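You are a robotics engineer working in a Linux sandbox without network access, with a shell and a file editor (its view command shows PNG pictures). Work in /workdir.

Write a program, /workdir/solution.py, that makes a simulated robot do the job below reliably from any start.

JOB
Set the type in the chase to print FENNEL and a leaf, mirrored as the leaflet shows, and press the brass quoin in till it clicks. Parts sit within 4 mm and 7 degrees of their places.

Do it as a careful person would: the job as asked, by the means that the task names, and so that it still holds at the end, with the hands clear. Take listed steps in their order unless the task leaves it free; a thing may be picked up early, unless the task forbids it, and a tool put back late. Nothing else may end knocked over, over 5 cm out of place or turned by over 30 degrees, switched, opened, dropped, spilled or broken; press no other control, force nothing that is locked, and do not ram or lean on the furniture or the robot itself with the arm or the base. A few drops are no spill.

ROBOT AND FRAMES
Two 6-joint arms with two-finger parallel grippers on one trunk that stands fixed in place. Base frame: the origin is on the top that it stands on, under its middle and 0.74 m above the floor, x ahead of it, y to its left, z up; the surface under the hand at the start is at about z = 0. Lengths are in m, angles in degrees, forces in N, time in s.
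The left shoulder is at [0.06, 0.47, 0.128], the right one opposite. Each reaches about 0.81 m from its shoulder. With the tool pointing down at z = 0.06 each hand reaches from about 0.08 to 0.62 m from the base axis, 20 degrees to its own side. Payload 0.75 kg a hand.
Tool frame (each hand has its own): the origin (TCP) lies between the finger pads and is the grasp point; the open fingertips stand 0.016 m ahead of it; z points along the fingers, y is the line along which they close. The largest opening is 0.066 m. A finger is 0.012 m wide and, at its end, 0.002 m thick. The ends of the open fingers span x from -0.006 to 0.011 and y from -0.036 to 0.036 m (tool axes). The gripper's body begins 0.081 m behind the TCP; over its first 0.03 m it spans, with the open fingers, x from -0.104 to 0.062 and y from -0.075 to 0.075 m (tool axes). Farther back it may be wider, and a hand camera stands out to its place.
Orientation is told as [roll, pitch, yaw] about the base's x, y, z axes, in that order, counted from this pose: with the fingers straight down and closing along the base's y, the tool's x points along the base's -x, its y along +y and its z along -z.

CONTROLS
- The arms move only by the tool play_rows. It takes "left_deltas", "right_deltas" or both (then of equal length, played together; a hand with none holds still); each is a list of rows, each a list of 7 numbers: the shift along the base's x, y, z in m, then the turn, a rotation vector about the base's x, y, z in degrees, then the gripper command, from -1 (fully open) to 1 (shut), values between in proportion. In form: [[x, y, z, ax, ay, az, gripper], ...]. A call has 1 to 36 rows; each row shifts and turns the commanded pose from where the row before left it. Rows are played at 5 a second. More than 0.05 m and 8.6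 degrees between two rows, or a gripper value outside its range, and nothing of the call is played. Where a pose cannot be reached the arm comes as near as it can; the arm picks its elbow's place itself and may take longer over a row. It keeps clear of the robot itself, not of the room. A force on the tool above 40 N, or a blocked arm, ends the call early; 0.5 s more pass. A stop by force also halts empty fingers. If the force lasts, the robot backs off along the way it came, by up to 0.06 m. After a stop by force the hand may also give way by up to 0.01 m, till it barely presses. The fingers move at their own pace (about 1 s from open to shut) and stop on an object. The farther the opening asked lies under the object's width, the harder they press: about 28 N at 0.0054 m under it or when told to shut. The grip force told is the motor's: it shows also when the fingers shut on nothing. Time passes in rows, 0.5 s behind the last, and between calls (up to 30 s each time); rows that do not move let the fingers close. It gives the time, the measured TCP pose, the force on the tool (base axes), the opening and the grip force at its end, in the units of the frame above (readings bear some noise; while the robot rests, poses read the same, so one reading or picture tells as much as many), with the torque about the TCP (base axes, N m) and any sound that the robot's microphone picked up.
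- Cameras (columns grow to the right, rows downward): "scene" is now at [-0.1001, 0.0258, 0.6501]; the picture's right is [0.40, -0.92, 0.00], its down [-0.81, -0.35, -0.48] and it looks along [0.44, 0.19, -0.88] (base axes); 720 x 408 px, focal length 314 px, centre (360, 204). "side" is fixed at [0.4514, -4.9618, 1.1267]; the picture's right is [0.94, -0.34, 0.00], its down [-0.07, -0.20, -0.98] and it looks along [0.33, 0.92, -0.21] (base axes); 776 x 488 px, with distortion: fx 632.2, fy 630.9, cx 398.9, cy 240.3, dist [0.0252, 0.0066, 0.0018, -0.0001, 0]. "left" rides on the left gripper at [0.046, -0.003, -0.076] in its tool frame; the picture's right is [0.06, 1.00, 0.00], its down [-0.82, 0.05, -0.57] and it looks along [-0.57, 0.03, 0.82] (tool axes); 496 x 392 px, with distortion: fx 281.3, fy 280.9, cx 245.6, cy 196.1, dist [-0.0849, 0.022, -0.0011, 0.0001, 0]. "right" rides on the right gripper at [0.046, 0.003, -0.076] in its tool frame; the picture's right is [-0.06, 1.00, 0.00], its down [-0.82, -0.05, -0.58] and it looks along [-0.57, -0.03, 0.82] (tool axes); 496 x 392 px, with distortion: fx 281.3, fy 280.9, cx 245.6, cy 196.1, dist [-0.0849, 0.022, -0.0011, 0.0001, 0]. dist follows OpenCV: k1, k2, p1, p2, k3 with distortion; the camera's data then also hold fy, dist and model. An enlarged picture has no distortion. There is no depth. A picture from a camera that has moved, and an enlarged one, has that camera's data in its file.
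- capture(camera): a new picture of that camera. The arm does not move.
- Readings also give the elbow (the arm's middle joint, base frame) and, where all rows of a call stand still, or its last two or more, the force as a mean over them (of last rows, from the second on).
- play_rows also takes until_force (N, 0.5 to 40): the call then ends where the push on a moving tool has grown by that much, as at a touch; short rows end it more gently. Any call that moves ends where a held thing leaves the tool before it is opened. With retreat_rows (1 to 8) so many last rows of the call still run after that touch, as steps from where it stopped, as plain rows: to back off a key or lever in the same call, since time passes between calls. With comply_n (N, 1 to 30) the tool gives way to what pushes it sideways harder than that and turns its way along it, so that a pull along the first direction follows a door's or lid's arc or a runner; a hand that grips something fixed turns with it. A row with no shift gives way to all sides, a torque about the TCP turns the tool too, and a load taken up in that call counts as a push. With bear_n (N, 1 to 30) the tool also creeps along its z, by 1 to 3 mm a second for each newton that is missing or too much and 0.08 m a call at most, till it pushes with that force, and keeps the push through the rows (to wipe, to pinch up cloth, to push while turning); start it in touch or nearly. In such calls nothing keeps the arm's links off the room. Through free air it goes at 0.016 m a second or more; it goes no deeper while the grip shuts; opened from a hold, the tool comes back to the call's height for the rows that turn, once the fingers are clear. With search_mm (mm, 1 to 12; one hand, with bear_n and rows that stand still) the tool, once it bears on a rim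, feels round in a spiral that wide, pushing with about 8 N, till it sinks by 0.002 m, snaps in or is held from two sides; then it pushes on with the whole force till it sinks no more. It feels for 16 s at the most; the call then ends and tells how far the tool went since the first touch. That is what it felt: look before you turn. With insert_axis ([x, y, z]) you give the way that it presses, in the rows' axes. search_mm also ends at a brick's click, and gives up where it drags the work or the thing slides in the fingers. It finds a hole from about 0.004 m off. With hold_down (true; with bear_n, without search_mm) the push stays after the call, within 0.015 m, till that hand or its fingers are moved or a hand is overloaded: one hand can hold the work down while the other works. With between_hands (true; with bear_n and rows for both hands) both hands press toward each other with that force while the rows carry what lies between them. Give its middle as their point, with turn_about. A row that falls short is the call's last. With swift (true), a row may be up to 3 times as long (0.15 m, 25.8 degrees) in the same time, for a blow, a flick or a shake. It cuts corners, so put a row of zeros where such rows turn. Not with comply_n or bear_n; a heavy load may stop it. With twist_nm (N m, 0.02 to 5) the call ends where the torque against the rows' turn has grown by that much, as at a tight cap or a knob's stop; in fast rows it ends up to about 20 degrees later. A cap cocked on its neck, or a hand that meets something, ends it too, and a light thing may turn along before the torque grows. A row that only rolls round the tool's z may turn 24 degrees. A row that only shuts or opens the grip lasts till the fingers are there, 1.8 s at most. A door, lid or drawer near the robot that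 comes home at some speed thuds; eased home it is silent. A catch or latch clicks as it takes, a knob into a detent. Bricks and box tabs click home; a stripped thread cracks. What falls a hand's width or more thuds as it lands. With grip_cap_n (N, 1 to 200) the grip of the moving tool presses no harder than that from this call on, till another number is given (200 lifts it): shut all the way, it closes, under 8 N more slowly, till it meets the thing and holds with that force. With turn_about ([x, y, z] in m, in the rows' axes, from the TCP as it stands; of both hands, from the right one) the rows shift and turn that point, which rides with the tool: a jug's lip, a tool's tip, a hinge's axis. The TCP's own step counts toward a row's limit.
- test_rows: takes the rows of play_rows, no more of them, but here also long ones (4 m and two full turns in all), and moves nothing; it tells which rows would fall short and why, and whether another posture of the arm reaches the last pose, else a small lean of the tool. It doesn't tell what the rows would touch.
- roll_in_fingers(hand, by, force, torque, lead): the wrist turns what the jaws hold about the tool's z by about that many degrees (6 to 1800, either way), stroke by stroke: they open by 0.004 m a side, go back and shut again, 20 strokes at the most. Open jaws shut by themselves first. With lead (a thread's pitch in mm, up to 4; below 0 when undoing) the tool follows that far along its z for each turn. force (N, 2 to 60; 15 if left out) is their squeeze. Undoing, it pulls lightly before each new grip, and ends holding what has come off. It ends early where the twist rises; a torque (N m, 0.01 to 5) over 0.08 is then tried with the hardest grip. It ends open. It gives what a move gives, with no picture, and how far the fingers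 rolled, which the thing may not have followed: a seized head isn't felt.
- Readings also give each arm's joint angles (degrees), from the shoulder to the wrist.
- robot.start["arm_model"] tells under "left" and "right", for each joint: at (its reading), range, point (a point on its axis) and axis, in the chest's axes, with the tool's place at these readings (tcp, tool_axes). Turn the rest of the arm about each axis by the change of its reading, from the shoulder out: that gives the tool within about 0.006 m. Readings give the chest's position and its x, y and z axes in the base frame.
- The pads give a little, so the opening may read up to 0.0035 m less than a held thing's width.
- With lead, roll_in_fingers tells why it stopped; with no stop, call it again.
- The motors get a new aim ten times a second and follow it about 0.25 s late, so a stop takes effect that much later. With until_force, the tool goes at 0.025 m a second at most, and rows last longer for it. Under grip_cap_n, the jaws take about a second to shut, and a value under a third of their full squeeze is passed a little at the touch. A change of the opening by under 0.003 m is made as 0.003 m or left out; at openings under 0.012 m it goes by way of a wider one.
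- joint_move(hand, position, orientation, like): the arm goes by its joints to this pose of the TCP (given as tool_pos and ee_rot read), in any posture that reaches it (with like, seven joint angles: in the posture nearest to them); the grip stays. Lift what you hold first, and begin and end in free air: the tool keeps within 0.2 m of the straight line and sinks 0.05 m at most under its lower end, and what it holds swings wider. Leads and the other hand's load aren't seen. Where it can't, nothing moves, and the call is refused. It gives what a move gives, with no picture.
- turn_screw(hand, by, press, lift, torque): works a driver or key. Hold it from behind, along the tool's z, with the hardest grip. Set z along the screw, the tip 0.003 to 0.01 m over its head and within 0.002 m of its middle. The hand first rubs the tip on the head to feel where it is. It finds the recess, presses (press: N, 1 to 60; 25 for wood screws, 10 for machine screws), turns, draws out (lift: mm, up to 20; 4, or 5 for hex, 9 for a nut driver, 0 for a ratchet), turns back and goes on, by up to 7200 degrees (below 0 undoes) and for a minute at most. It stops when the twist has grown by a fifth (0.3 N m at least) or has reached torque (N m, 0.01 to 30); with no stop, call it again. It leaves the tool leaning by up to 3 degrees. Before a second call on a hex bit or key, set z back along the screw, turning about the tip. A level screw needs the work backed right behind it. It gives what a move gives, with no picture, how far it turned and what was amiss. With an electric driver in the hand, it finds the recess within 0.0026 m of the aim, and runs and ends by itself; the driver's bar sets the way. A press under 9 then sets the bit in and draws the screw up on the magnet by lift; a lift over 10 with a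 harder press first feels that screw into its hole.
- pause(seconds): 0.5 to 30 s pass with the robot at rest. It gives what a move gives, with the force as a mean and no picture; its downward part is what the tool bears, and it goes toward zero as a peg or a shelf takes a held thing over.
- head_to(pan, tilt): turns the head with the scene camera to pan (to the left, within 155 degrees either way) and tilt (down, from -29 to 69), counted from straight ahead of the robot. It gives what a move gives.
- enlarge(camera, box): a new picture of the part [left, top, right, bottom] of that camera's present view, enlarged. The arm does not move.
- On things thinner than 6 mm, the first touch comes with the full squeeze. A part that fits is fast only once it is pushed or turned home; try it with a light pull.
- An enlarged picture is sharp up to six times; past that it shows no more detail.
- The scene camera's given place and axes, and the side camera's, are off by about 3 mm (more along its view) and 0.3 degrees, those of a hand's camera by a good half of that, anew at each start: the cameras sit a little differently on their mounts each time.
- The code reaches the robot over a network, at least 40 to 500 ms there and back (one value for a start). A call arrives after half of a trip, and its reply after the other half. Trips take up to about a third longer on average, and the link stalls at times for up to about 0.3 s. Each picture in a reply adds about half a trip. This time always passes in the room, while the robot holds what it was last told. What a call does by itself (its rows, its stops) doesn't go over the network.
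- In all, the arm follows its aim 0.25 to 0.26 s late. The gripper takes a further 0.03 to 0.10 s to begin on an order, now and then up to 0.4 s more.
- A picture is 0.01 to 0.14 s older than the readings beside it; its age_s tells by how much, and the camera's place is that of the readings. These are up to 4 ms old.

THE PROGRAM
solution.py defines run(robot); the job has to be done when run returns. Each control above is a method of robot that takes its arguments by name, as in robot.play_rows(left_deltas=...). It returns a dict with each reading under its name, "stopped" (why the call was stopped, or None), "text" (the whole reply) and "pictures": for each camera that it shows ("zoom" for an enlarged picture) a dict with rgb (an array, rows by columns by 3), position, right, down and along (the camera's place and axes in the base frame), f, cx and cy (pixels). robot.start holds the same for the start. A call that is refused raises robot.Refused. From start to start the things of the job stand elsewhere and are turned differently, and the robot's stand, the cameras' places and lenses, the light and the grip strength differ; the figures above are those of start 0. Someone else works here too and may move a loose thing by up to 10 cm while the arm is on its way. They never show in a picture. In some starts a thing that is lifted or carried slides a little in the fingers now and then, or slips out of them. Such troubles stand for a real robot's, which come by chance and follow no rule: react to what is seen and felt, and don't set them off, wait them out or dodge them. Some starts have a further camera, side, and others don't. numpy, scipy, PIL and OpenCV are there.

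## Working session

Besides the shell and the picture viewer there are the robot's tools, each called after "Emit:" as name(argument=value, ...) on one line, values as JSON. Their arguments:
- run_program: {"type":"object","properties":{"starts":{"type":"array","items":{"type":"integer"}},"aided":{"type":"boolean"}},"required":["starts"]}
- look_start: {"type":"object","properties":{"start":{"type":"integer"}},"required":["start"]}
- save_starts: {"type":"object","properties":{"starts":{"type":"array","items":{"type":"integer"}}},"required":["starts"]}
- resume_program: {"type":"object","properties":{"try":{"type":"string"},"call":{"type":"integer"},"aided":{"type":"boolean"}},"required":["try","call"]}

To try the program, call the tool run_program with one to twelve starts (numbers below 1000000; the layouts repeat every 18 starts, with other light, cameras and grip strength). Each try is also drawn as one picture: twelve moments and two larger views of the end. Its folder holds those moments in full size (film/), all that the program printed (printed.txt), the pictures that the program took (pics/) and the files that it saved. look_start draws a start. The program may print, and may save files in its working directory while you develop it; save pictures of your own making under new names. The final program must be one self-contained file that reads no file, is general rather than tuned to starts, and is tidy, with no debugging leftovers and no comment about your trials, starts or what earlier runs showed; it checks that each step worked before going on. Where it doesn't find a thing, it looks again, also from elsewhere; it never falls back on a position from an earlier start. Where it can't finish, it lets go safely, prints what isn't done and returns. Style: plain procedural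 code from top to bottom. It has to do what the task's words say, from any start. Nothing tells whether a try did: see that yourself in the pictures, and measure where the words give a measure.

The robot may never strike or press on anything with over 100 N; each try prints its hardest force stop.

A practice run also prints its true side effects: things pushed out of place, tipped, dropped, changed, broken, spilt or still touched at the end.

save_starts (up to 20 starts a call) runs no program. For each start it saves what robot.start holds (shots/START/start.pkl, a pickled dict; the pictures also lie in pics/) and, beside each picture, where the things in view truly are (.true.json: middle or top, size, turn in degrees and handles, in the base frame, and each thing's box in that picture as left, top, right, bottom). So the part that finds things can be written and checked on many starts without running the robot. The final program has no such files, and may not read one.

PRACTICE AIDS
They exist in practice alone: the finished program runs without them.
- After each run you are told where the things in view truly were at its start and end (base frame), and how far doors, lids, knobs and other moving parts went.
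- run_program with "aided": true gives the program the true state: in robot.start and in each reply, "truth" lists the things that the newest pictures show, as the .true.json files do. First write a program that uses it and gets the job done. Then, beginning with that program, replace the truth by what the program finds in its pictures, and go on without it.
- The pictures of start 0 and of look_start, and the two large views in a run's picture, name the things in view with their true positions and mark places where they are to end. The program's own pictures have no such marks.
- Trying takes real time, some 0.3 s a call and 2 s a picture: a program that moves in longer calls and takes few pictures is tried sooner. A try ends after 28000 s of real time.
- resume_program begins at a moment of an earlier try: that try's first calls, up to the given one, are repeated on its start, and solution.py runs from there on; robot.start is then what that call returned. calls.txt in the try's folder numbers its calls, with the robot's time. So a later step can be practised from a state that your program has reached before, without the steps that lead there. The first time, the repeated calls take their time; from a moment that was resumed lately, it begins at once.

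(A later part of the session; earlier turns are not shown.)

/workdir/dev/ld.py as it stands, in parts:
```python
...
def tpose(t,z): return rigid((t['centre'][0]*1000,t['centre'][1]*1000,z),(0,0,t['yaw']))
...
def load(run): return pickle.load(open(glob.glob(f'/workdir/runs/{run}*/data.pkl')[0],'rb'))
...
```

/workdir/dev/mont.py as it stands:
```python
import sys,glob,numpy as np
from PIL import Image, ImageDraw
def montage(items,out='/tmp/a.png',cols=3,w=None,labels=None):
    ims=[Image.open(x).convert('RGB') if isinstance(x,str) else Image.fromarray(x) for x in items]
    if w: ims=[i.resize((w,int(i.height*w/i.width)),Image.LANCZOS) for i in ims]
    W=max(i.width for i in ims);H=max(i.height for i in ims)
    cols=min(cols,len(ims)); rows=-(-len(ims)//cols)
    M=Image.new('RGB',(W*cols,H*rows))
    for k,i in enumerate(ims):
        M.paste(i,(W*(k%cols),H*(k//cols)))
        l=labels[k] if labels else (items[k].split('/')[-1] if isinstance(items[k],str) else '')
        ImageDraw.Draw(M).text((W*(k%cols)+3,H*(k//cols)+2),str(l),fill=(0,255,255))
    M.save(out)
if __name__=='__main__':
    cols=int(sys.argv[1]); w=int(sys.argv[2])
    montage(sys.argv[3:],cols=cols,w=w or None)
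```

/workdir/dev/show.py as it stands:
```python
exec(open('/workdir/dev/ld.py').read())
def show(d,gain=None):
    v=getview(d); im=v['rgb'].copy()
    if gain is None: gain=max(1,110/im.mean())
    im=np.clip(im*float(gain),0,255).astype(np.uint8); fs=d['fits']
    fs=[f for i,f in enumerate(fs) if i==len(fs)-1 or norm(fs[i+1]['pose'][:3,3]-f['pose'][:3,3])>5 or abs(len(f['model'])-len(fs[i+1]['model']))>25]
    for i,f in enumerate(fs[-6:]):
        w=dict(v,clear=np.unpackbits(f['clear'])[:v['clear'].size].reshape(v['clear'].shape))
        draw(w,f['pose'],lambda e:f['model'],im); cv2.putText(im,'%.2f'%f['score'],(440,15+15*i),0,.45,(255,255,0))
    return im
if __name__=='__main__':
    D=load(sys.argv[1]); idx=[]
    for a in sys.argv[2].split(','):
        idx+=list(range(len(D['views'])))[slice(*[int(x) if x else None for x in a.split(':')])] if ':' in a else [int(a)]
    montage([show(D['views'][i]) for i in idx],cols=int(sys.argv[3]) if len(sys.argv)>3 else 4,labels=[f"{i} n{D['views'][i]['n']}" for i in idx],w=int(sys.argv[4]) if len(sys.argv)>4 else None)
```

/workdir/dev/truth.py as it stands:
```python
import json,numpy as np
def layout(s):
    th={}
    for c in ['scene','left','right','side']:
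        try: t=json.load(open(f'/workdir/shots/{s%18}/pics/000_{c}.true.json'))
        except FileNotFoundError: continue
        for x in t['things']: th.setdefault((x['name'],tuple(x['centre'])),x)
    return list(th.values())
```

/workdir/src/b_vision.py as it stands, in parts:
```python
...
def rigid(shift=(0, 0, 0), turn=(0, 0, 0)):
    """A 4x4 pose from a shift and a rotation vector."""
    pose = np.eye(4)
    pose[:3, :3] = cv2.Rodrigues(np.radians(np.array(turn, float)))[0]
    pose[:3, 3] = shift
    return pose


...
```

Emit:
run_program(starts=[8,13,15,2,10,21])

```text
start 8: the program ran to its end; ended at 99 s after 81 calls; force stops 0; side effects: none; picture: runs/014_start8/film.png
truly, at the start (base frame, m): leaf ornament block middle [0.124, 0.354, 0.012], turned -68.0 degrees; letter l block middle [0.092, 0.014, 0.012], turned -107.0 degrees; letter e block middle [0.312, 0.111, 0.012], turned -179.0 degrees; letter n block middle [0.377, 0.387, 0.012], turned -98.0 degrees; letter n block middle [0.403, 0.269, 0.012], turned 53.0 degrees; letter e block middle [0.099, -0.132, 0.012], turned -143.0 degrees; letter f block middle [0.134, 0.135, 0.012], turned 26.0 degrees; brass quoin middle [0.306, -0.12, 0.01], turned 72.0 degrees; yard calathea middle [0.623, -0.505, 0.095], turned -111.0 degrees; letter t block middle [0.32, 0.17, 0.012], turned -90.0 degrees; leaflet middle [0.586, 0.182, 0.133], turned -95.0 degrees
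truly, at the end (base frame, m): leaf ornament block middle [0.124, 0.354, 0.012], turned -68.0 degrees; letter l block middle [0.092, 0.014, 0.012], turned -107.0 degrees; letter e block middle [0.312, 0.111, 0.012], turned -179.0 degrees; letter n block middle [0.377, 0.387, 0.012], turned -98.0 degrees; letter n block middle [0.403, 0.269, 0.012], turned 53.0 degrees; letter e block middle [0.099, -0.132, 0.012], turned -143.0 degrees; letter f block middle [0.134, 0.135, 0.012], turned 26.0 degrees; brass quoin middle [0.306, -0.12, 0.01], turned 72.0 degrees; letter h block middle [0.32, 0.03, 0.012], turned -90.0 degrees; type chase middle [0.225, 0.1, 0.011], turned -90.0 degrees; letter t block middle [0.32, 0.17, 0.012], turned -90.0 degrees; leaflet middle [0.586, 0.182, 0.133], turned -95.0 degrees; yard fern middle [0.63, 0.7, 0.1], turned -178.0 degrees
-0.2] off 24
   v31 ident L 0.16 1.00 [344.1 445.6  20.2  -1.4  -1.1 -91.1] off 22
   v32 ident L 0.17 1.00 [101.5 379.6  19.9  -0.1  -0.5 -91.6] off 24
   v34 ident L 0.20 1.00 [164.7 518.   20.3  -0.    1.4  44.9] off 23
   v35 ident L 0.16 0.65 [ 147.7  566.4   20.     0.3    0.5 -131.5] off 18
   v36 ident L 0.13 0.74 [ 238.1  562.2   20.1   -1.     0.7 -159.8] off 14
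   v37 ident L 0.19 1.00 [349.1 460.2  20.6   0.3   0.2  -1.4] off 9
   v38 ident L 0.27 1.00 [186.9 458.5  19.7   1.9   0.  178.8] off 24
   v39 ident leaf 0.24 1.00 [380.1 512.8  24.9   2.8  -0.1 178.6] off 19
   v41 ident L 0.24 1.00 [ 463.9 -378.3   20.    -0.2   -2.2    2.8] off 28
   v42 ident quoin 0.17 1.00 [ 422.5 -338.3   20.9   -0.1    0.5    2.2] off 21
   v43 ident leaf 0.22 1.00 [ 497.3 -375.9   24.3   -0.6   -0.3   93.1] off 21
   v44 ident L 0.18 1.00 [ 333.6 -234.6   19.7   -0.1    0.   -88.8] off 22
   v46 ident L 0.14 1.00 [ 394.9 -267.7   20.2   -0.     0.3    1.5] off 17
   v47 ident leaf 0.20 1.00 [ 340.5 -218.5   22.2   -0.4    1.2    1.6] off 19
   v48 ident L 0.14 1.00 [ 225.9 -196.9   20.1   -0.5    0.3   91.9] off 12
   v50 ident E 0.72 1.00 [ 114.9 -142.9   19.1    2.8   -6.2 -142. ] off 15
   v51 ident L 0.24 1.00 [191.3 -26.1  20.3   0.1   0.6  89.1] off 9
   v52 ident T 0.24 1.00 [  78.4 -104.    21.1   -1.6    1.5 -141.9] off 20
   v54 ident F 0.28 1.00 [492.4  15.7  20.3  -5.7   0.5 174.6] off 18
   v55 ident L 0.20 1.00 [467.8  -6.   19.7   0.3  -1.1 175.3] off 20
   v56 ident L 0.27 1.00 [195.1 -11.1  19.5   2.    1.5 -90.6] off 22
   v57 ident leaf 0.16 1.00 [ 512.7    0.4   19.6    0.1   -0.2 -178.9] off 17
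   v58 ident leaf 0.11 1.00 [412.3 -12.8  19.8  -0.1   0.3 178.9] off 14
   v59 ident L 0.18 1.00 [ 85.4 -17.   20.4   2.   -0.1 170.3] off 22
   v60 ident T 0.24 1.00 [347.9 105.1  20.4  -0.4   1.5  -0.5] off 20
belief [ -0.07  -0.4    0.53   2.    -2.87  -0.42  -1.16  -0.49   0.18   3.22   0.4    0.35 229.27  97.03 -91.28] missing []
L [  94.92   13.23   20.3    -0.     -0.   -108.44]
H [327.28  22.35  18.18   0.     0.    88.26]
quoin [ 308.58 -129.06   17.74    0.      0.     69.94]
E [319.64 103.86  21.42   0.     0.   179.11]
T [329.22 161.91  20.94  -0.    -0.   -91.36]
F [145.6  132.53  21.94   0.     0.    24.86]
N [413.51 262.36  22.17   0.     0.    51.98]
leaf [136.81 356.88  20.79   0.     0.   -69.25]
N [387.96 382.17  20.53   0.     0.    80.58]
E [  92.99 -122.16   25.28   -0.     -0.   -141.85]
calls 81 views 61 cpu 14 clock [93.3]

start 13: the program ran to its end; ended at 159 s after 184 calls; force stops 0; side effects: none; picture: runs/014_start13/film.png
truly, at the start (base frame, m): leaf ornament block middle [0.21, 0.238, 0.012], turned -128.0 degrees; letter l block middle [0.125, -0.084, 0.012], turned -145.0 degrees; letter e block middle [0.319, -0.078, 0.012], turned -59.0 degrees; letter n block middle [0.079, 0.293, 0.012], turned 71.0 degrees; letter n block middle [0.387, 0.268, 0.012], turned 6.0 degrees; letter e block middle [0.093, -0.034, 0.012], turned 86.0 degrees; letter f block middle [0.236, 0.322, 0.012], turned -169.0 degrees; brass quoin middle [0.155, -0.281, 0.01], turned 164.0 degrees; yard calathea middle [0.623, -0.555, 0.095], turned -111.0 degrees; letter t block middle [0.32, 0.12, 0.012], turned -90.0 degrees; leaflet middle [0.573, 0.142, 0.133], turned -81.0 degrees; yard fern middle [0.63, 0.65,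 0.1], turned -178.0 degrees
truly, at the end (base frame, m): leaf ornament block middle [0.21, 0.238, 0.012], turned -128.0 degrees; letter l block middle [0.125, -0.084, 0.012], turned -145.0 degrees; letter e block middle [0.319, -0.078, 0.012], turned -59.0 degrees; letter n block middle [0.079, 0.293, 0.012], turned 71.0 degrees; letter n block middle [0.387, 0.268, 0.012], turned 6.0 degrees; letter e block middle [0.093, -0.034, 0.012], turned 86.0 degrees; letter f block middle [0.236, 0.322, 0.012], turned -169.0 degrees; brass quoin middle [0.155, -0.281, 0.01], turned 164.0 degrees; letter h block middle [0.32, -0.02, 0.012], turned -90.0 degrees; type chase middle [0.225, 0.05, 0.011], turned -90.0 degrees; letter t block middle [0.32, 0.12, 0.012], turned -90.0 degrees; yard fern middle [0.63, 0.65, 0.1], turned -178.0 degrees; leaflet middle [0.573, 0.142, 0.133], turned -81.0 degrees
0.1  -0.8   1.2  44.4] off 20
   v116 ident leaf 0.16 0.97 [ 156.2  437.8   17.8   -0.3    1.1 -137. ] off 19
   v117 ident L 0.18 1.00 [121.6 387.5  19.4  -0.2   0.3 -44.9] off 15
   v118 ident L 0.12 1.00 [184.3 300.2  19.9  -0.    0.2  -0. ] off 20
   v120 ident L 0.19 1.00 [ 135.2  573.1   20.7   -0.2    1.1 -133.9] off 28
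   v121 ident L 0.17 1.00 [ 229.7  585.5   19.6   -0.9    0.1 -179. ] off 17
   v122 ident L 0.14 1.00 [206.5 585.7  19.1  -0.4   0.5   0.2] off 6
   v123 ident F 0.22 1.00 [347.6 417.4  19.9  -0.    0.5  -0.1] off 9
   v124 ident L 0.17 1.00 [173.1 607.   20.    0.2   0.2  90. ] off 8
   v125 ident L 0.19 1.00 [164.3 447.9  19.7   0.1   0.1  -0.1] off 12
   v126 ident L 0.30 1.00 [340.7 411.1  20.3   2.5   1.7 -89.8] off 24
   v128 ident F 0.50 1.00 [ 159.6 -277.5   23.4   -0.9   -1.6  163.3] off 17
   v129 ident leaf 0.35 0.70 [  91.7 -586.2   20.3    0.6    0.5  -90.3] off 28
   v130 ident L 0.17 1.00 [ 163.6 -523.1   19.6    0.2    0.2  138.9] off 20
   v131 ident leaf 0.15 0.84 [ 152.  -432.2   20.9    0.6   -0.1  -30.8] off 20
   v132 ident leaf 0.22 1.00 [ 342.  -257.2   20.5   -0.    -0.6   90. ] off 21
   v133 ident L 0.19 1.00 [ 118.5 -381.    19.9    0.1   -0.3   44.7] off 18
   v134 ident L 0.27 1.00 [ 205.6 -236.9   20.4   -0.4   -1.6 -179.7] off 15
   v135 ident L 0.19 0.94 [ 382.4 -334.8   20.9    0.5    0.2   89.8] off 15
   v137 ident E 0.43 1.00 [ 156.8 -277.2   17.9    0.5    0.3  163.5] off 21
   v138 ident F 0.44 1.00 [ 157.9 -279.3   23.5   -4.5   -2.   162.5] off 20
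   v139 ident T 0.50 0.42 [  92.1 -348.4   20.2    0.6   -0.8  179.6] off 24
   v140 ident L 0.16 1.00 [ 408.9 -103.    20.3    0.2    0.    -0.5] off 15
   v142 ident quoin 0.64 1.00 [ 157.1 -278.3   20.3   -2.1    2.6  164.4] off 18
   v143 ident L 0.26 0.90 [342.5  61.6  20.    0.3   0.2  89.6] off 10
belief [  0.13  -0.46   0.41  -0.63  -0.95  -1.16  -1.34  -0.33   0.06   2.85  -0.64   1.35 227.28  51.41 -90.18] missing []
H [326.86 -21.19  17.31   0.     0.    88.89]
E [ 98.54 -32.64  18.48   0.     0.    86.1 ]
E [323.69 -77.82  20.55   0.     0.   -59.08]
T [324.91 120.63  21.17  -0.    -0.   -90.46]
leaf [ 216.48  239.89   22.1    -0.     -0.   -128.41]
N [391.34 268.23  20.16   0.     0.     6.19]
N [ 86.12 294.43  20.88   0.     0.    71.31]
F [ 240.23  323.98   18.95   -0.     -0.   -169.96]
L [ 122.19  -88.34   20.45   -0.     -0.   -142.72]
quoin [ 155.58 -277.55   20.23    0.      0.    164.3 ]
calls 184 views 144 cpu 34 clock [158.4]

start 15: the program ran to its end; ended at 76 s after 83 calls; force stops 0; side effects: none; picture: runs/014_start15/film.png
truly, at the start (base frame, m): leaf ornament block middle [0.101, 0.086, 0.012], turned 121.0 degrees; letter l block middle [0.25, -0.202, 0.012], turned 84.0 degrees; letter e block middle [0.234, -0.354, 0.012], turned 21.0 degrees; letter n block middle [0.273, 0.207, 0.012], turned -84.0 degrees; letter n block middle [0.036, 0.256, 0.012], turned 172.0 degrees; letter e block middle [0.028, -0.094, 0.012], turned -173.0 degrees; letter f block middle [0.374, 0.026, 0.012], turned 80.0 degrees; brass quoin middle [0.427, -0.011, 0.01], turned -125.0 degrees; letter h block middle [0.32, -0.02, 0.012], turned -90.0 degrees; leaflet middle [0.569, 0.139, 0.133], turned -92.0 degrees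; letter t block middle [0.32, 0.12, 0.012], turned -90.0 degrees; type chase middle [0.225, 0.05, 0.011], turned -90.0 degrees
truly, at the end (base frame, m): leaf ornament block middle [0.101, 0.086, 0.012], turned 121.0 degrees; letter l block middle [0.25, -0.202, 0.012], turned 84.0 degrees; letter e block middle [0.234, -0.354, 0.012], turned 21.0 degrees; letter n block middle [0.273, 0.207, 0.012], turned -84.0 degrees; letter n block middle [0.036, 0.256, 0.012], turned 172.0 degrees; letter e block middle [0.028, -0.094, 0.012], turned -173.0 degrees; letter f block middle [0.374, 0.026, 0.012], turned 80.0 degrees; brass quoin middle [0.427, -0.011, 0.01], turned -125.0 degrees; letter h block middle [0.32, -0.02, 0.012], turned -90.0 degrees; type chase middle [0.225, 0.05, 0.011], turned -90.0 degrees; letter t block middle [0.32, 0.12, 0.012], turned -90.0 degrees; leaflet middle [0.569, 0.139, 0.133], turned -92.0 degrees; yard fern middle [0.63, 0.65, 0.1], turned -178.0 degrees
 0.9  46.4] off 5
   v35 ident L 0.28 1.00 [342.9 423.7  20.3   0.1   1.3   0.4] off 8
   v36 ident leaf 0.18 1.00 [373.  473.8  20.6   0.1  -0.    0.6] off 19
   v37 ident leaf 0.19 1.00 [ 371.5  473.8   20.1   -0.1   -0.3 -179.4] off 22
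   v38 ident L 0.26 0.95 [158.  451.5  18.7  -0.1   3.9   0.6] off 11
   v39 ident L 0.30 1.00 [335.1 418.   20.5   1.9   1.3 -89.1] off 25
   v40 ident L 0.14 1.00 [229.6 498.4  20.3   0.   -1.5   1.1] off 20
   v42 ident E 0.83 1.00 [ 223.  -353.7   22.7    1.2    1.2   18.6] off 8
   v43 ident L 0.26 1.00 [ 450.6 -413.9   20.6    0.1   -0.5   -1. ] off 15
   v44 ident leaf 0.25 1.00 [ 407.7 -386.2   25.8   -1.1    1.8  -91.3] off 19
   v45 ident L 0.18 1.00 [ 379.7 -357.8   20.2    0.     0.2   -1.7] off 24
   v46 ident L 0.16 1.00 [ 103.4 -353.7   20.2   -0.6    0.7  131.8] off 9
   v47 ident T 0.22 1.00 [ 333.  -273.5   22.6   -1.1   -0.8   88.4] off 18
   v49 ident L 0.80 1.00 [ 253.1 -215.    18.    -0.5    2.3   82.7] off 21
   v50 ident leaf 0.19 1.00 [ 335.9 -269.6   20.3    1.4   -0.5  178.2] off 21
   v52 ident E 0.67 1.00 [  38.9  -98.1   21.8   -0.9   -1.1 -175.3] off 13
   v53 ident L 0.25 1.00 [271.2 -61.3  20.1   0.2   0.6  -1.9] off 18
   v54 ident L 0.26 1.00 [204.3 -58.9  20.8  -2.5   0.5 177.6] off 17
   v55 ident L 0.21 0.83 [488.  -72.2  20.9   0.1   0.3  -3.2] off 26
   v56 ident leaf 0.22 1.00 [ 510.4 -111.2   20.1   -1.6    1.4   -3.4] off 12
   v57 ident L 0.18 1.00 [ 413.1 -112.9   20.    -0.1    1.3   -1.2] off 11
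   v59 ident L 0.28 1.00 [512.8  26.6  19.7   1.2   2.4 -80.9] off 18
   v60 ident T 0.35 1.00 [333.1 114.6  19.3  -0.7   2.9 179.3] off 25
   v61 ident T 0.88 1.00 [322.8 117.1  18.8  -0.7   0.7 -90.1] off 23
   v62 ident L 0.33 1.00 [339.9  64.4  21.1  -2.4   1.5  89.2] off 21
   v63 ident L 0.13 1.00 [ 88.3 -21.3  19.7   1.2   0.  169.8] off 21
belief [  0.33   0.37  -0.36  -1.88  -0.03  -2.18   1.14   0.02  -0.15  -1.    -2.24  -0.4  227.73  48.43 -90.51] missing []
H [329.05 -17.57  18.22   0.     0.    89.86]
F [377.63  29.49  22.11   0.     0.    80.18]
quoin [433.69  -8.78  16.67   0.     0.    55.41]
leaf [106.62  86.77  19.16   0.     0.   120.96]
N [ 41.61 257.93  18.82   0.     0.    -6.39]
N [278.1  211.57  19.35   0.     0.    96.94]
E [ 232.56 -360.26   20.83    0.      0.     18.45]
L [ 256.86 -211.53   18.5     0.      0.     82.75]
E [  40.52  -95.     21.06   -0.     -0.   -175.53]
T [323.22 117.16  19.16  -0.    -0.   -90.01]
calls 83 views 64 cpu 15 clock [73.5]

start 2: the program ran to its end; ended at 251 s after 196 calls; force stops 0; side effects: none; picture: runs/014_start2/film.png
truly, at the start (base frame, m): leaf ornament block middle [0.2, 0.437, 0.012], turned 141.0 degrees; letter l block middle [0.084, 0.06, 0.012], turned 63.0 degrees; letter e block middle [0.34, 0.015, 0.012], turned -107.0 degrees; letter n block middle [0.083, 0.287, 0.012], turned -96.0 degrees; letter n block middle [0.33, 0.248, 0.012], turned -154.0 degrees; letter e block middle [0.348, -0.098, 0.012], turned -53.0 degrees; letter f block middle [0.09, 0.121, 0.012], turned -154.0 degrees; brass quoin middle [0.111, -0.175, 0.01], turned 142.0 degrees; yard calathea middle [0.573, -0.505, 0.095], turned -111.0 degrees; leaflet middle [0.504, 0.235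, 0.133], turned -84.0 degrees; yard fern middle [0.58, 0.7, 0.1], turned -178.0 degrees; letter t block middle [0.27, 0.17, 0.012], turned -90.0 degrees
truly, at the end (base frame, m): leaf ornament block middle [0.2, 0.437, 0.012], turned 141.0 degrees; letter l block middle [0.084, 0.06, 0.012], turned 63.0 degrees; letter e block middle [0.34, 0.015, 0.012], turned -107.0 degrees; letter n block middle [0.083, 0.287, 0.012], turned -96.0 degrees; letter n block middle [0.33, 0.248, 0.012], turned -154.0 degrees; letter e block middle [0.348, -0.098, 0.012], turned -53.0 degrees; letter f block middle [0.09, 0.121, 0.012], turned -154.0 degrees; brass quoin middle [0.111, -0.175, 0.01], turned 142.0 degrees; letter h block middle [0.27, 0.03, 0.012], turned -90.0 degrees; type chase middle [0.175, 0.1, 0.011], turned -90.0 degrees; letter t block middle [0.27, 0.17, 0.012], turned -90.0 degrees; leaflet middle [0.504, 0.235, 0.133], turned -84.0 degrees; yard fern middle [0.58, 0.7, 0.1], turned -178.0 degrees
ident L 0.21 1.00 [143.7 545.7  20.3   1.1  -1.3  39.6] off 19
   v125 ident L 0.32 1.00 [175.1 247.9  20.2   0.6   0.4 -91.3] off 22
   v126 ident L 0.24 1.00 [ 88.6 361.1  19.7   2.9  -0.5 178.8] off 15
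   v128 ident L 0.15 1.00 [ 184.6  539.    20.7    0.4   -0.3 -151.6] off 4
   v129 ident L 0.15 1.00 [ 214.5  571.5   21.     1.    -0.9 -179.9] off 10
   v130 ident L 0.19 1.00 [ 410.9  380.8   19.7    0.4   -0.5 -122.4] off 9
   v131 ident L 0.12 0.73 [335.7 301.   20.2  -0.3  -0.1 -88.3] off 15
   v132 ident L 0.33 1.00 [126.7 654.4  20.1   0.4   0.6 179.5] off 9
   v133 ident L 0.24 1.00 [303.3 467.9  20.2   0.   -1.8  -1. ] off 8
   v134 ident F 0.17 0.95 [111.5 593.7  20.8  -1.4   1.4  88.9] off 14
   v135 ident F 0.20 1.00 [302.6 524.1  19.9   0.1   0.8  -0.4] off 26
   v137 ident leaf 0.13 0.80 [ 356.  -150.1   20.3    0.    -0.1   88.4] off 15
   v138 ident L 0.22 1.00 [ 168.  -489.    19.7   -0.3    1.3   -0.7] off 15
   v139 ident leaf 0.17 0.89 [ 158.1 -434.    21.    -0.3    0.4 -132.5] off 19
   v140 ident L 0.22 1.00 [ 343.2 -291.4   20.6   -1.2    0.2   88.7] off 10
   v141 ident L 0.30 1.00 [ 128.6 -574.5   20.4    2.2    2.4  -91.6] off 17
   v143 ident L 0.18 1.00 [376.7  10.9  19.9  -0.5   0.1 162.8] off 22
   v144 ident L 0.13 1.00 [370.8 -58.3  20.3   0.1   0.1   8.3] off 17
   v145 ident L 0.19 1.00 [ 136.9 -365.9   20.1    1.5    1.  -136. ] off 19
   v147 ident quoin 0.15 1.00 [371.  -50.2  19.1   0.3  -0.6  -2. ] off 15
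   v148 ident F 0.51 0.50 [ 127.  -168.5   19.9   -1.     1.9   50.8] off 13
   v150 ident quoin 0.60 1.00 [ 117.2 -172.5   19.8   -0.7   -2.7  140.4] off 21
   v151 ident L 0.25 1.00 [331.9  89.3  19.9  -1.2  -0.3  88.8] off 14
   v152 ident L 0.23 1.00 [332.   89.1  19.9  -1.5   0.1  88.6] off 23
   v153 ident L 0.11 1.00 [370.8 206.5  20.6  -1.4  -0.3 179.5] off 20
belief [  0.63   0.05  -0.15  -4.09  -1.93  -0.23  -0.15  -0.29  -0.16  -0.21  -1.47  -0.28 185.09 102.69 -91.01] missing []
H [284.26  34.75  20.73   0.     0.    90.05]
E [ 353.15   20.08   20.76   -0.     -0.   -106.52]
L [100.77  63.68  21.62   0.     0.    62.7 ]
T [283.15 174.59  21.57   0.     0.   -89.87]
F [ 106.97  126.35   23.     -0.     -0.   -154.07]
N [343.48 255.2   21.05   0.     0.    26.23]
N [ 99.84 292.89  21.     0.     0.    84.11]
leaf [208.   447.69  21.9    0.     0.   140.82]
E [ 356.99 -102.27   20.4     0.      0.    -54.68]
quoin [ 116.51 -172.81   20.32    0.      0.    140.31]
calls 196 views 154 cpu 37 clock [247.3]

start 10: the program ran to its end; ended at 261 s after 244 calls; force stops 0; side effects: none; picture: runs/014_start10/film.png
truly, at the start (base frame, m): leaf ornament block middle [0.327, 0.083, 0.012], turned -149.0 degrees; letter l block middle [0.209, -0.191, 0.012], turned -46.0 degrees; letter e block middle [0.26, -0.228, 0.012], turned 27.0 degrees; letter n block middle [0.01, 0.118, 0.012], turned -79.0 degrees; letter n block middle [0.08, 0.014, 0.012], turned -148.0 degrees; letter e block middle [0.055, -0.255, 0.012], turned 169.0 degrees; letter f block middle [0.051, 0.215, 0.012], turned -66.0 degrees; brass quoin middle [0.317, -0.054, 0.01], turned 31.0 degrees; letter h block middle [0.27, 0.03, 0.012], turned -90.0 degrees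; letter t block middle [0.27, 0.17, 0.012], turned -90.0 degrees; leaflet middle [0.518, 0.156, 0.133], turned -74.0 degrees; type chase middle [0.175, 0.1, 0.011], turned -90.0 degrees
truly, at the end (base frame, m): leaf ornament block middle [0.327, 0.083, 0.012], turned -149.0 degrees; letter l block middle [0.209, -0.191, 0.012], turned -46.0 degrees; letter e block middle [0.26, -0.228, 0.012], turned 27.0 degrees; letter n block middle [0.01, 0.118, 0.012], turned -79.0 degrees; letter n block middle [0.08, 0.014, 0.012], turned -148.0 degrees; letter e block middle [0.055, -0.255, 0.012], turned 169.0 degrees; letter f block middle [0.051, 0.215, 0.012], turned -66.0 degrees; brass quoin middle [0.317, -0.054, 0.01], turned 31.0 degrees; letter t block middle [0.27, 0.17, 0.012], turned -90.0 degrees; letter h block middle [0.27, 0.03, 0.012], turned -90.0 degrees; yard fern middle [0.58, 0.7, 0.1], turned -178.0 degrees; leaflet middle [0.518, 0.156, 0.133], turned -74.0 degrees; yard calathea middle [0.573, -0.505, 0.095], turned -111.0 degrees; type chase middle [0.175, 0.1, 0.011], turned -90.0 degrees
165 ident L 0.29 1.00 [ 78.2 290.3  20.2   3.5   0.4 179.1] off 19
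   v167 ident F 0.30 0.60 [146.3 515.1  19.9  -0.8   1.2  49.7] off 21
   v168 ident F 0.17 1.00 [497.1 448.8  20.1  -0.1  -1.9  -0.5] off 19
   v169 ident L 0.13 1.00 [472.3 446.3  19.6   1.   -0.4 179.7] off 10
   v170 ident L 0.23 1.00 [300.  452.6  20.3   0.1  -0.1  -0.6] off 14
   v171 ident leaf 0.19 1.00 [326.6 502.5  20.5   0.2  -0.5 179.6] off 17
   v172 ident F 0.18 1.00 [299.6 495.8  21.9   0.2   2.4  -0.8] off 26
   v173 ident L 0.18 1.00 [160.8 399.2  19.9   0.6   0.1 131.3] off 22
   v174 ident leaf 0.18 1.00 [283.4 418.   21.1   0.1   0.4  -0.5] off 16
   v176 ident L 0.15 1.00 [295.8 561.4  19.8   0.   -0.3  -0.3] off 18
   v177 ident L 0.21 1.00 [160.5 500.6  20.2  -0.6  -0.2  -0.4] off 10
   v178 ident L 0.11 1.00 [205.8 560.7  21.2  -1.6  -0.2 178.9] off 16
   v179 ident L 0.24 1.00 [100.5 559.5  21.2  -0.8   0.3  89.2] off 24
   v180 ident L 0.18 1.00 [ 52.2 582.6  19.6  -0.1   0.1 -90.5] off 19
   v182 ident leaf 0.14 1.00 [ 528.7 -481.8   20.2   -1.5    0.9  179.5] off 17
   v184 ident E 0.67 1.00 [  49.3 -254.6   19.9    2.7    0.6  168.4] off 21
   v185 ident L 0.14 1.00 [ 439.1 -320.6   20.3   -0.2   -0.1   -0.2] off 23
   v186 ident leaf 0.30 1.00 [  30.  -349.6   18.4   -0.3   -0.1   -0.2] off 12
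   v187 ident L 0.20 1.00 [ 470.2 -324.    20.1   -0.1   -1.1    0.1] off 16
   v188 ident T 0.29 1.00 [  76.6 -348.    20.7   -0.9   -0.1   90. ] off 17
   v189 ident L 0.20 1.00 [ 353.5 -322.2   20.2    0.1    0.    -0.1] off 10
   v190 ident L 0.19 1.00 [  90.3 -352.4   19.7    0.1    0.1   89.7] off 12
   v191 ident L 0.20 1.00 [ 504.5 -321.7   20.4   -0.7    0.  -179.9] off 19
   v192 ident L 0.19 1.00 [ 332.7 -289.3   20.3   -0.     0.1   -0.2] off 18
   v193 ident F 0.28 0.98 [ 524.1 -383.1   20.6    2.7   -1.1  -89.2] off 10
belief [ -0.43  -0.54   0.47   1.92  -0.3    4.98  -0.89  -0.81  -0.05   3.38   1.37   0.35 172.55  99.28 -90.46] missing []
H [262.58  24.76  17.88   0.     0.    88.08]
N [76.06 16.34 20.98  0.    0.   30.73]
quoin [308.99 -59.55  17.94   0.     0.    29.31]
leaf [ 323.     77.05   19.89   -0.     -0.   -150.9 ]
T [267.95 166.31  22.17  -0.    -0.   -91.98]
F [ 50.61 218.73  19.88   0.     0.   -67.61]
E [ 248.37 -221.34   22.39    0.      0.     27.98]
L [ 202.42 -186.53   19.61    0.      0.    -44.56]
N [  8.66 118.1   16.95   0.     0.   100.01]
E [  50.66 -254.69   19.39    0.      0.    168.62]
calls 244 views 194 cpu 47 clock [254.2]

start 21: the program ran to its end; ended at 75 s after 68 calls; force stops 0; side effects: none; picture: runs/014_start21/film.png
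truly, at the start (base frame, m): leaf ornament block middle [0.117, 0.076, 0.012], turned -58.0 degrees; letter l block middle [0.148, -0.029, 0.012], turned 27.0 degrees; letter e block middle [0.197, -0.207, 0.012], turned -68.0 degrees; letter n block middle [0.104, 0.151, 0.012], turned -83.0 degrees; letter n block middle [0.336, 0.341, 0.012], turned 2.0 degrees; letter e block middle [0.1, 0.018, 0.012], turned -179.0 degrees; letter f block middle [0.282, 0.276, 0.012], turned -101.0 degrees; brass quoin middle [0.283, -0.125, 0.01], turned -51.0 degrees; letter h block middle [0.37, 0.03, 0.012], turned -90.0 degrees; type chase middle [0.275, 0.1, 0.011], turned -90.0 degrees; letter t block middle [0.37, 0.17, 0.012], turned -90.0 degrees; leaflet middle [0.595, 0.181, 0.133], turned -103.0 degrees; yard fern middle [0.68, 0.7, 0.1], turned -178.0 degrees
truly, at the end (base frame, m): leaf ornament block middle [0.117, 0.076, 0.012], turned -58.0 degrees; letter l block middle [0.148, -0.029, 0.012], turned 27.0 degrees; letter e block middle [0.197, -0.207, 0.012], turned -68.0 degrees; letter n block middle [0.104, 0.151, 0.012], turned -83.0 degrees; letter n block middle [0.336, 0.341, 0.012], turned 2.0 degrees; letter e block middle [0.1, 0.018, 0.012], turned -179.0 degrees; letter f block middle [0.282, 0.276, 0.012], turned -101.0 degrees; brass quoin middle [0.283, -0.125, 0.01], turned -51.0 degrees; letter h block middle [0.37, 0.03, 0.012], turned -90.0 degrees; type chase middle [0.275, 0.1, 0.011], turned -90.0 degrees; letter t block middle [0.37, 0.17, 0.012], turned -90.0 degrees; leaflet middle [0.595, 0.181, 0.133], turned -103.0 degrees
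6   0.4   0.5  96.3] off 19
   v17 ident T 0.82 1.00 [367.9 161.   21.5   1.3  -0.3 -91.2] off 10
   v18 ident leaf 0.18 1.00 [420.9 120.6  20.2  -0.4   0.2  88.8] off 12
   v20 ident F 0.88 1.00 [ 282.1  270.1   19.9    0.2    0.8 -101.9] off 15
   v22 ident N 0.85 1.00 [335.6 337.1  20.8   0.1  -0.4   0.6] off 15
   v23 ident L 0.13 1.00 [103.7 346.8  19.7   0.4  -0.7  -0.9] off 16
   v24 ident T 0.15 1.00 [ 150.5  428.    20.8   -0.2    0.7 -135.8] off 20
   v25 ident L 0.19 1.00 [386.2 445.1  20.4  -0.9   0.9  88.7] off 26
   v26 ident L 0.21 1.00 [233.1 346.8  19.5   0.1  -0.2  -1.1] off 22
   v27 ident L 0.18 1.00 [117.7 388.2  19.7  -0.1   0.1 -46. ] off 20
   v29 ident L 0.22 1.00 [153.8 518.2  19.5  -1.    0.7  44.9] off 6
   v30 ident L 0.14 1.00 [422.3 536.7  20.9  -0.4   0.2 -90.8] off 11
   v31 ident leaf 0.14 1.00 [420.1 512.   19.8  -0.1  -0.1 -91.5] off 22
   v32 ident leaf 0.22 1.00 [378.4 461.6  20.4   0.6   0.4  -1.6] off 28
   v33 ident L 0.23 1.00 [229.3 391.2  20.8   0.4  -0.8  -1. ] off 19
   v34 ident leaf 0.10 1.00 [ 267.   553.9   20.3   -0.1    0.1 -179.6] off 22
   v36 ident leaf 0.25 1.00 [ 472.  -374.1   22.2   -0.8    2.    90.5] off 20
   v37 ident L 0.16 1.00 [ 104.3 -394.    20.4    0.     0.    90.3] off 22
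   v38 ident L 0.24 1.00 [ 378.3 -235.3   19.8    1.7   -0.3 -179.5] off 20
   v40 ident E 0.87 1.00 [ 210.1 -217.    16.3   -0.3   -3.3  -67.6] off 14
   v41 ident L 0.30 1.00 [ 424.2 -284.5   20.7   -0.     1.7    0.3] off 17
   v42 ident L 0.21 1.00 [ 374.  -217.    19.5    0.4   -0.1  -89.4] off 26
   v44 ident L 0.08 1.00 [  40.6  -71.4   20.1   -0.4   -0.1 -178.9] off 14
   v46 ident L 0.24 1.00 [493.6  28.8  20.9  -1.4  -1.3 -78.6] off 14
   v47 ident L 0.14 1.00 [461.5 -17.   20.3   0.3  -0.3  80. ] off 29
   v48 ident L 0.18 1.00 [448.6 -45.6  20.4  -0.8  -0.4  -0.6] off 17
belief [ -0.99  -0.43   0.53   3.25   0.16   0.38  -0.9   -0.46   0.31   2.78   0.78  -0.61 274.02  97.66 -90.15] missing []
H [365.58  18.78  18.39   0.     0.    88.58]
E [ 95.84  13.15  19.16   0.     0.   179.59]
quoin [ 275.3  -136.11   17.16    0.      0.    128.61]
L [143.49 -33.68  23.03   0.     0.    26.29]
leaf [114.51  71.42  21.05   0.     0.   -58.32]
N [103.24 147.91  19.48   0.     0.    96.3 ]
T [367.05 160.07  21.26  -0.    -0.   -91.26]
F [ 282.22  269.63   19.88   -0.     -0.   -101.87]
N [334.95 337.09  20.65   0.     0.     0.62]
E [ 193.47 -203.14   20.6     0.      0.    -67.5 ]
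calls 68 views 49 cpu 11 clock [72.9]
```

```bash
cd /workdir && cat > dev/m14.py <<'E'
exec(open('/workdir/dev/show.py').read().split("if __name__")[0])
from truth import layout
def kind_of(n): return n.split()[1].upper() if n.startswith('letter') else {'leaf ornament block':'leaf','brass quoin':'quoin'}.get(n)
def truths(s):
    T=[(kind_of(t['name']),tpose(t,20)) for t in layout(s) if kind_of(t['name'])]
    P=[P for k,P in T if k=='T'][0]
    if 'H' not in [k for k,_ in T]: T.append(('H',rigid((0,-140,0))@P))
    return T
if __name__=='__main__':
  ims=[];lab=[];cases=[]
  for s in (8,13,15,2,10,21):
    D=load(f'014_start{s}/'); T=truths(s); sc=[]
    for i,d in enumerate(D['views']):
        if 'ident' not in d: continue
        f=d['ident']; dist=[norm(f['spot'][:2]-P[:2,3]) for k,P in T]; j=int(np.argmin(dist))
        if dist[j]<34:
            sc.append((T[j][0],round(f['score'],2)))
            if f['score']<.7 or f['kind']!=T[j][0]: ims.append(show(d)); lab.append(f"s{s} v{i} {T[j][0]} as {f['kind']}")
    print(s,[(k,float(x)) for k,x in sc])
  print(len(ims)); montage(ims[:30],cols=6,w=320,labels=lab)
E
python3 dev/m14.py
```

```text
Traceback (most recent call last):
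  File "/workdir/dev/m14.py", line 12, in <module>
    D=load(f'014_start{s}/'); T=truths(s); sc=[]
  File "<string>", line 26, in load
IndexError: list index out of range
```

View /tmp/a.png

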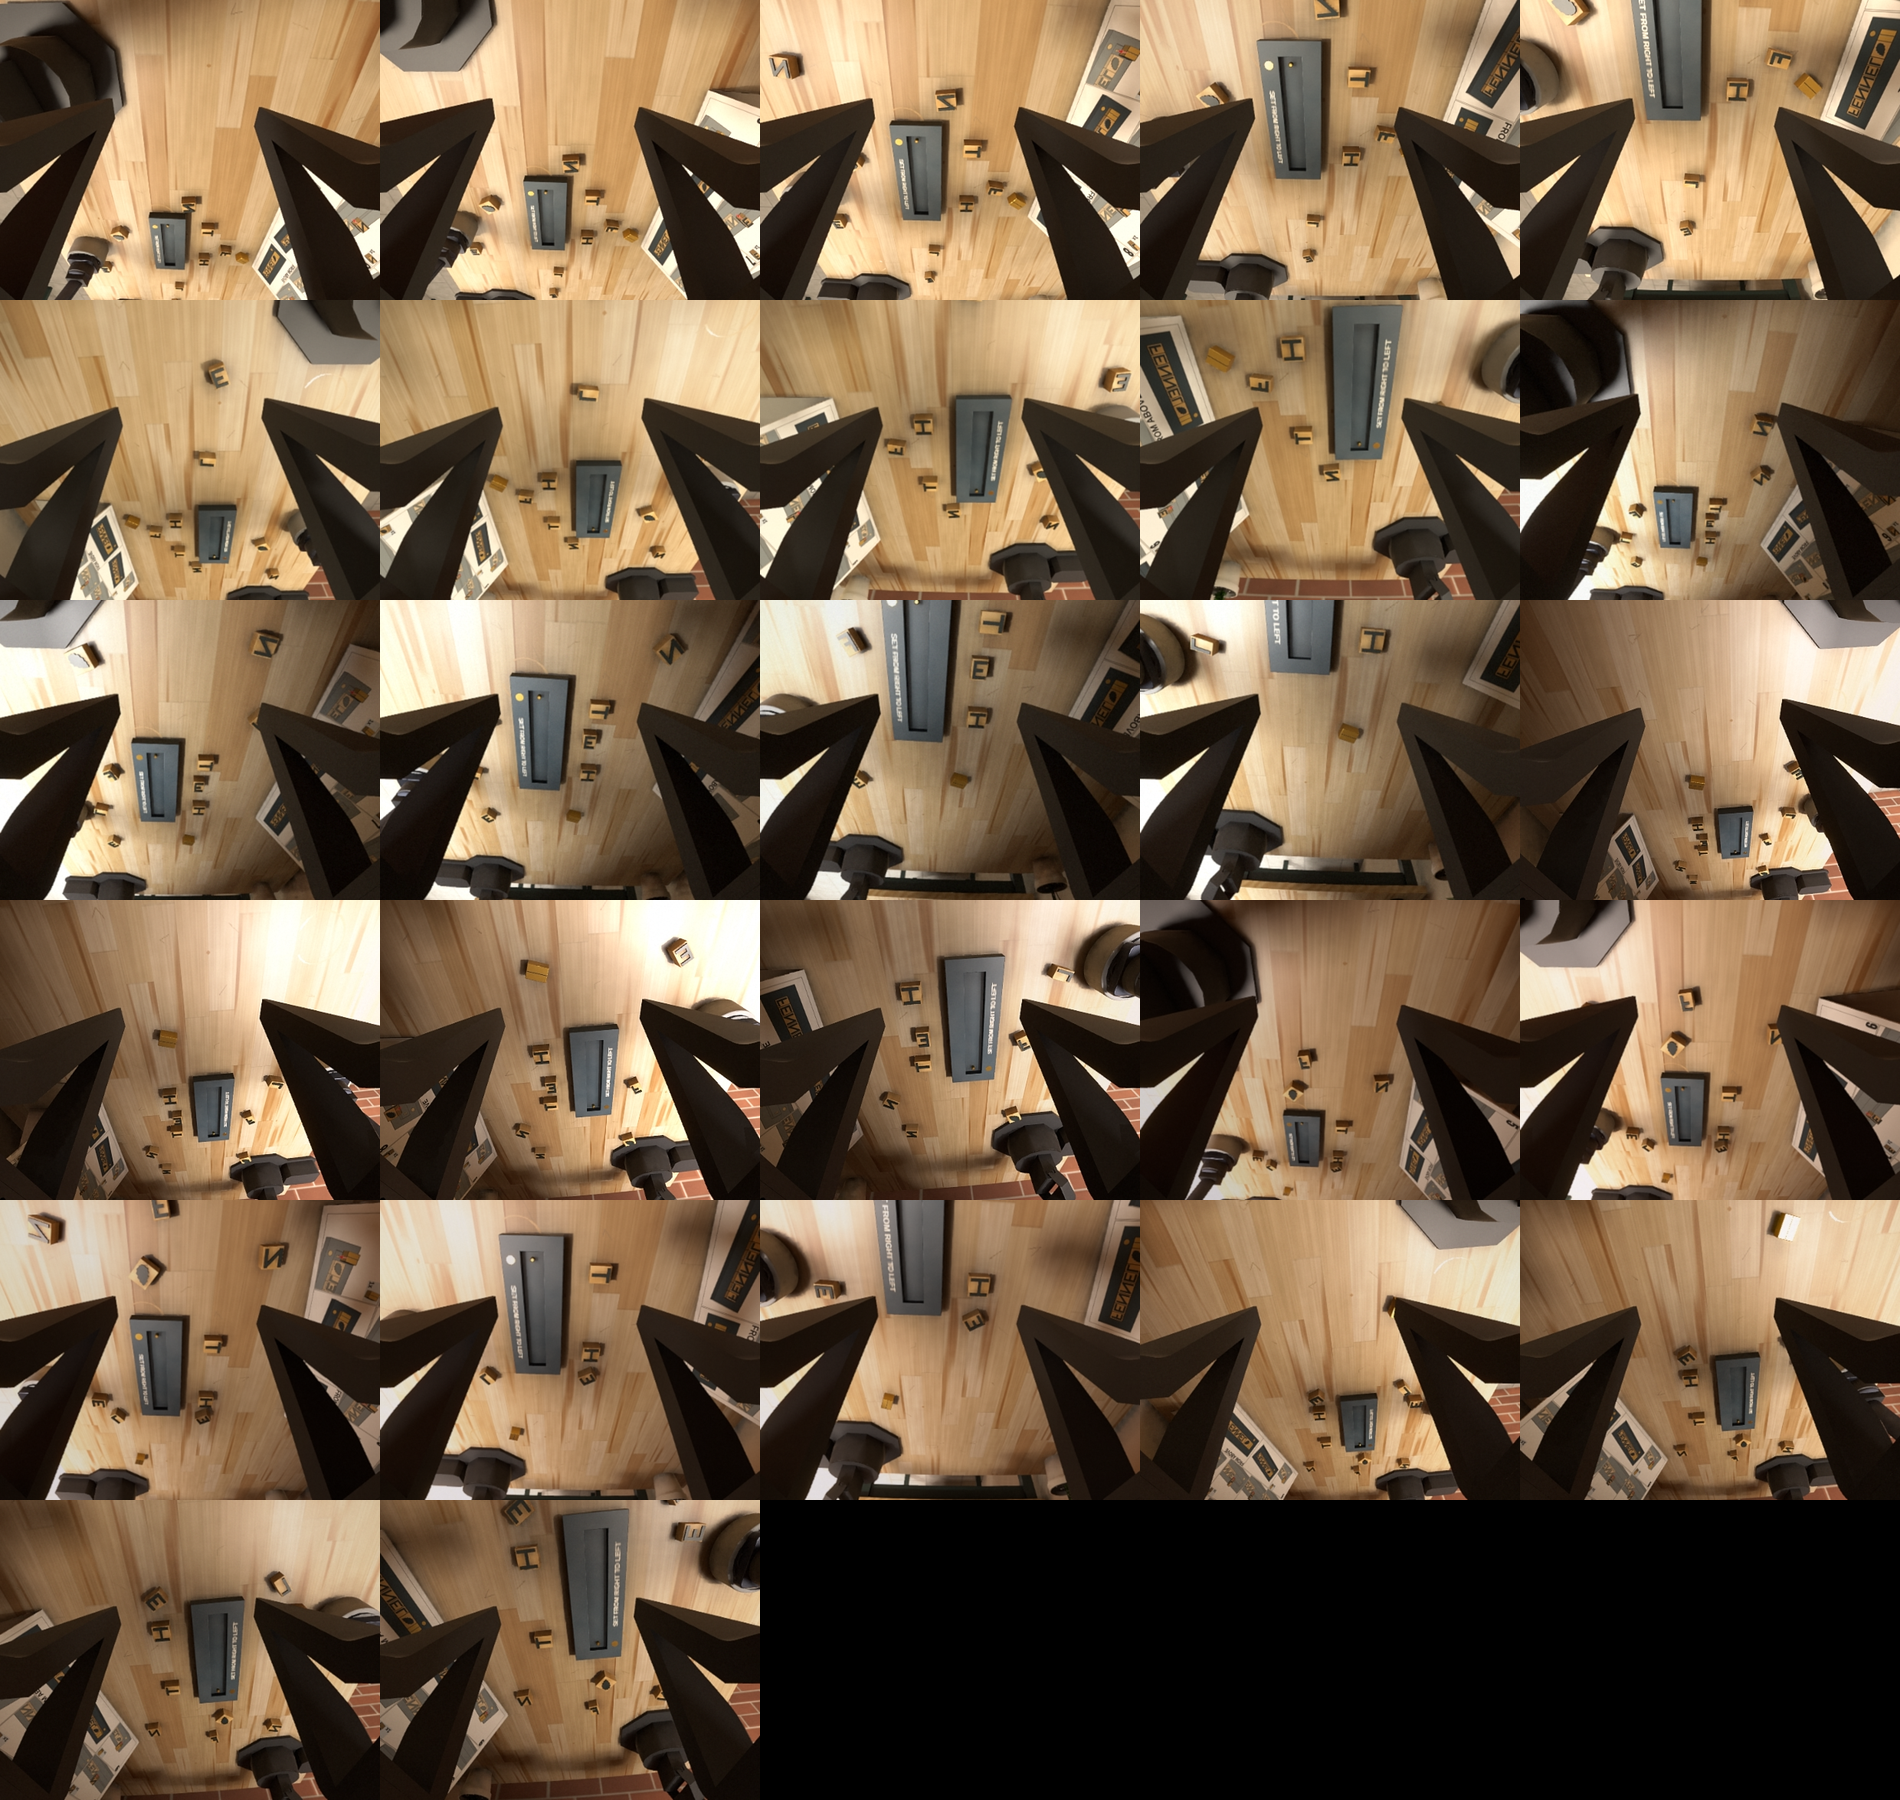

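```bash
cd /workdir && sed -i "s#^def load(run):.*#def load(run): return pickle.load(open((glob.glob(f'/workdir/runs/{run}/data.pkl') or glob.glob(f'/workdir/runs/{run}*/data.pkl'))[0],'rb'))#" dev/ld.py && sed -i "s#014_start{s}/#014_start{s}#" dev/m14.py && rm /tmp/a.png && python3 dev/m14.py
```

```text
8 [('L', 0.72), ('H', 0.62), ('quoin', 0.88), ('E', 0.87), ('T', 0.8), ('F', 0.76), ('N', 0.9), ('leaf', 0.75), ('N', 0.82), ('E', 0.72)]
13 [('H', 0.71), ('E', 0.82), ('E', 0.84), ('T', 0.9), ('leaf', 0.9), ('N', 0.72), ('N', 0.72), ('F', 0.8), ('quoin', 0.22), ('quoin', 0.36), ('T', 0.45), ('quoin', 0.41), ('quoin', 0.5), ('quoin', 0.43), ('quoin', 0.44), ('quoin', 0.64)]
15 [('H', 0.72), ('F', 0.78), ('quoin', 0.69), ('leaf', 0.37), ('T', 0.91), ('leaf', 0.83), ('N', 0.7), ('N', 0.82), ('E', 0.83), ('L', 0.8), ('E', 0.67), ('T', 0.88)]
2 [('H', 0.6), ('E', 0.71), ('E', 0.8), ('L', 0.21), ('T', 0.83), ('N', 0.87), ('N', 0.69), ('leaf', 0.78), ('leaf', 0.9), ('quoin', 0.42), ('quoin', 0.36), ('quoin', 0.51), ('quoin', 0.6)]
10 [('H', 0.64), ('N', 0.71), ('quoin', 0.89), ('leaf', 0.86), ('T', 0.83), ('N', 0.38), ('F', 0.74), ('E', 0.6), ('L', 0.82), ('quoin', 0.23), ('L', 0.53), ('F', 0.37), ('leaf', 0.36), ('quoin', 0.15), ('E', 0.47), ('leaf', 0.13), ('N', 0.81), ('E', 0.67)]
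21 [('H', 0.65), ('E', 0.77), ('quoin', 0.91), ('L', 0.93), ('leaf', 0.77), ('N', 0.85), ('T', 0.82), ('F', 0.88), ('N', 0.85), ('E', 0.87)]
32
```

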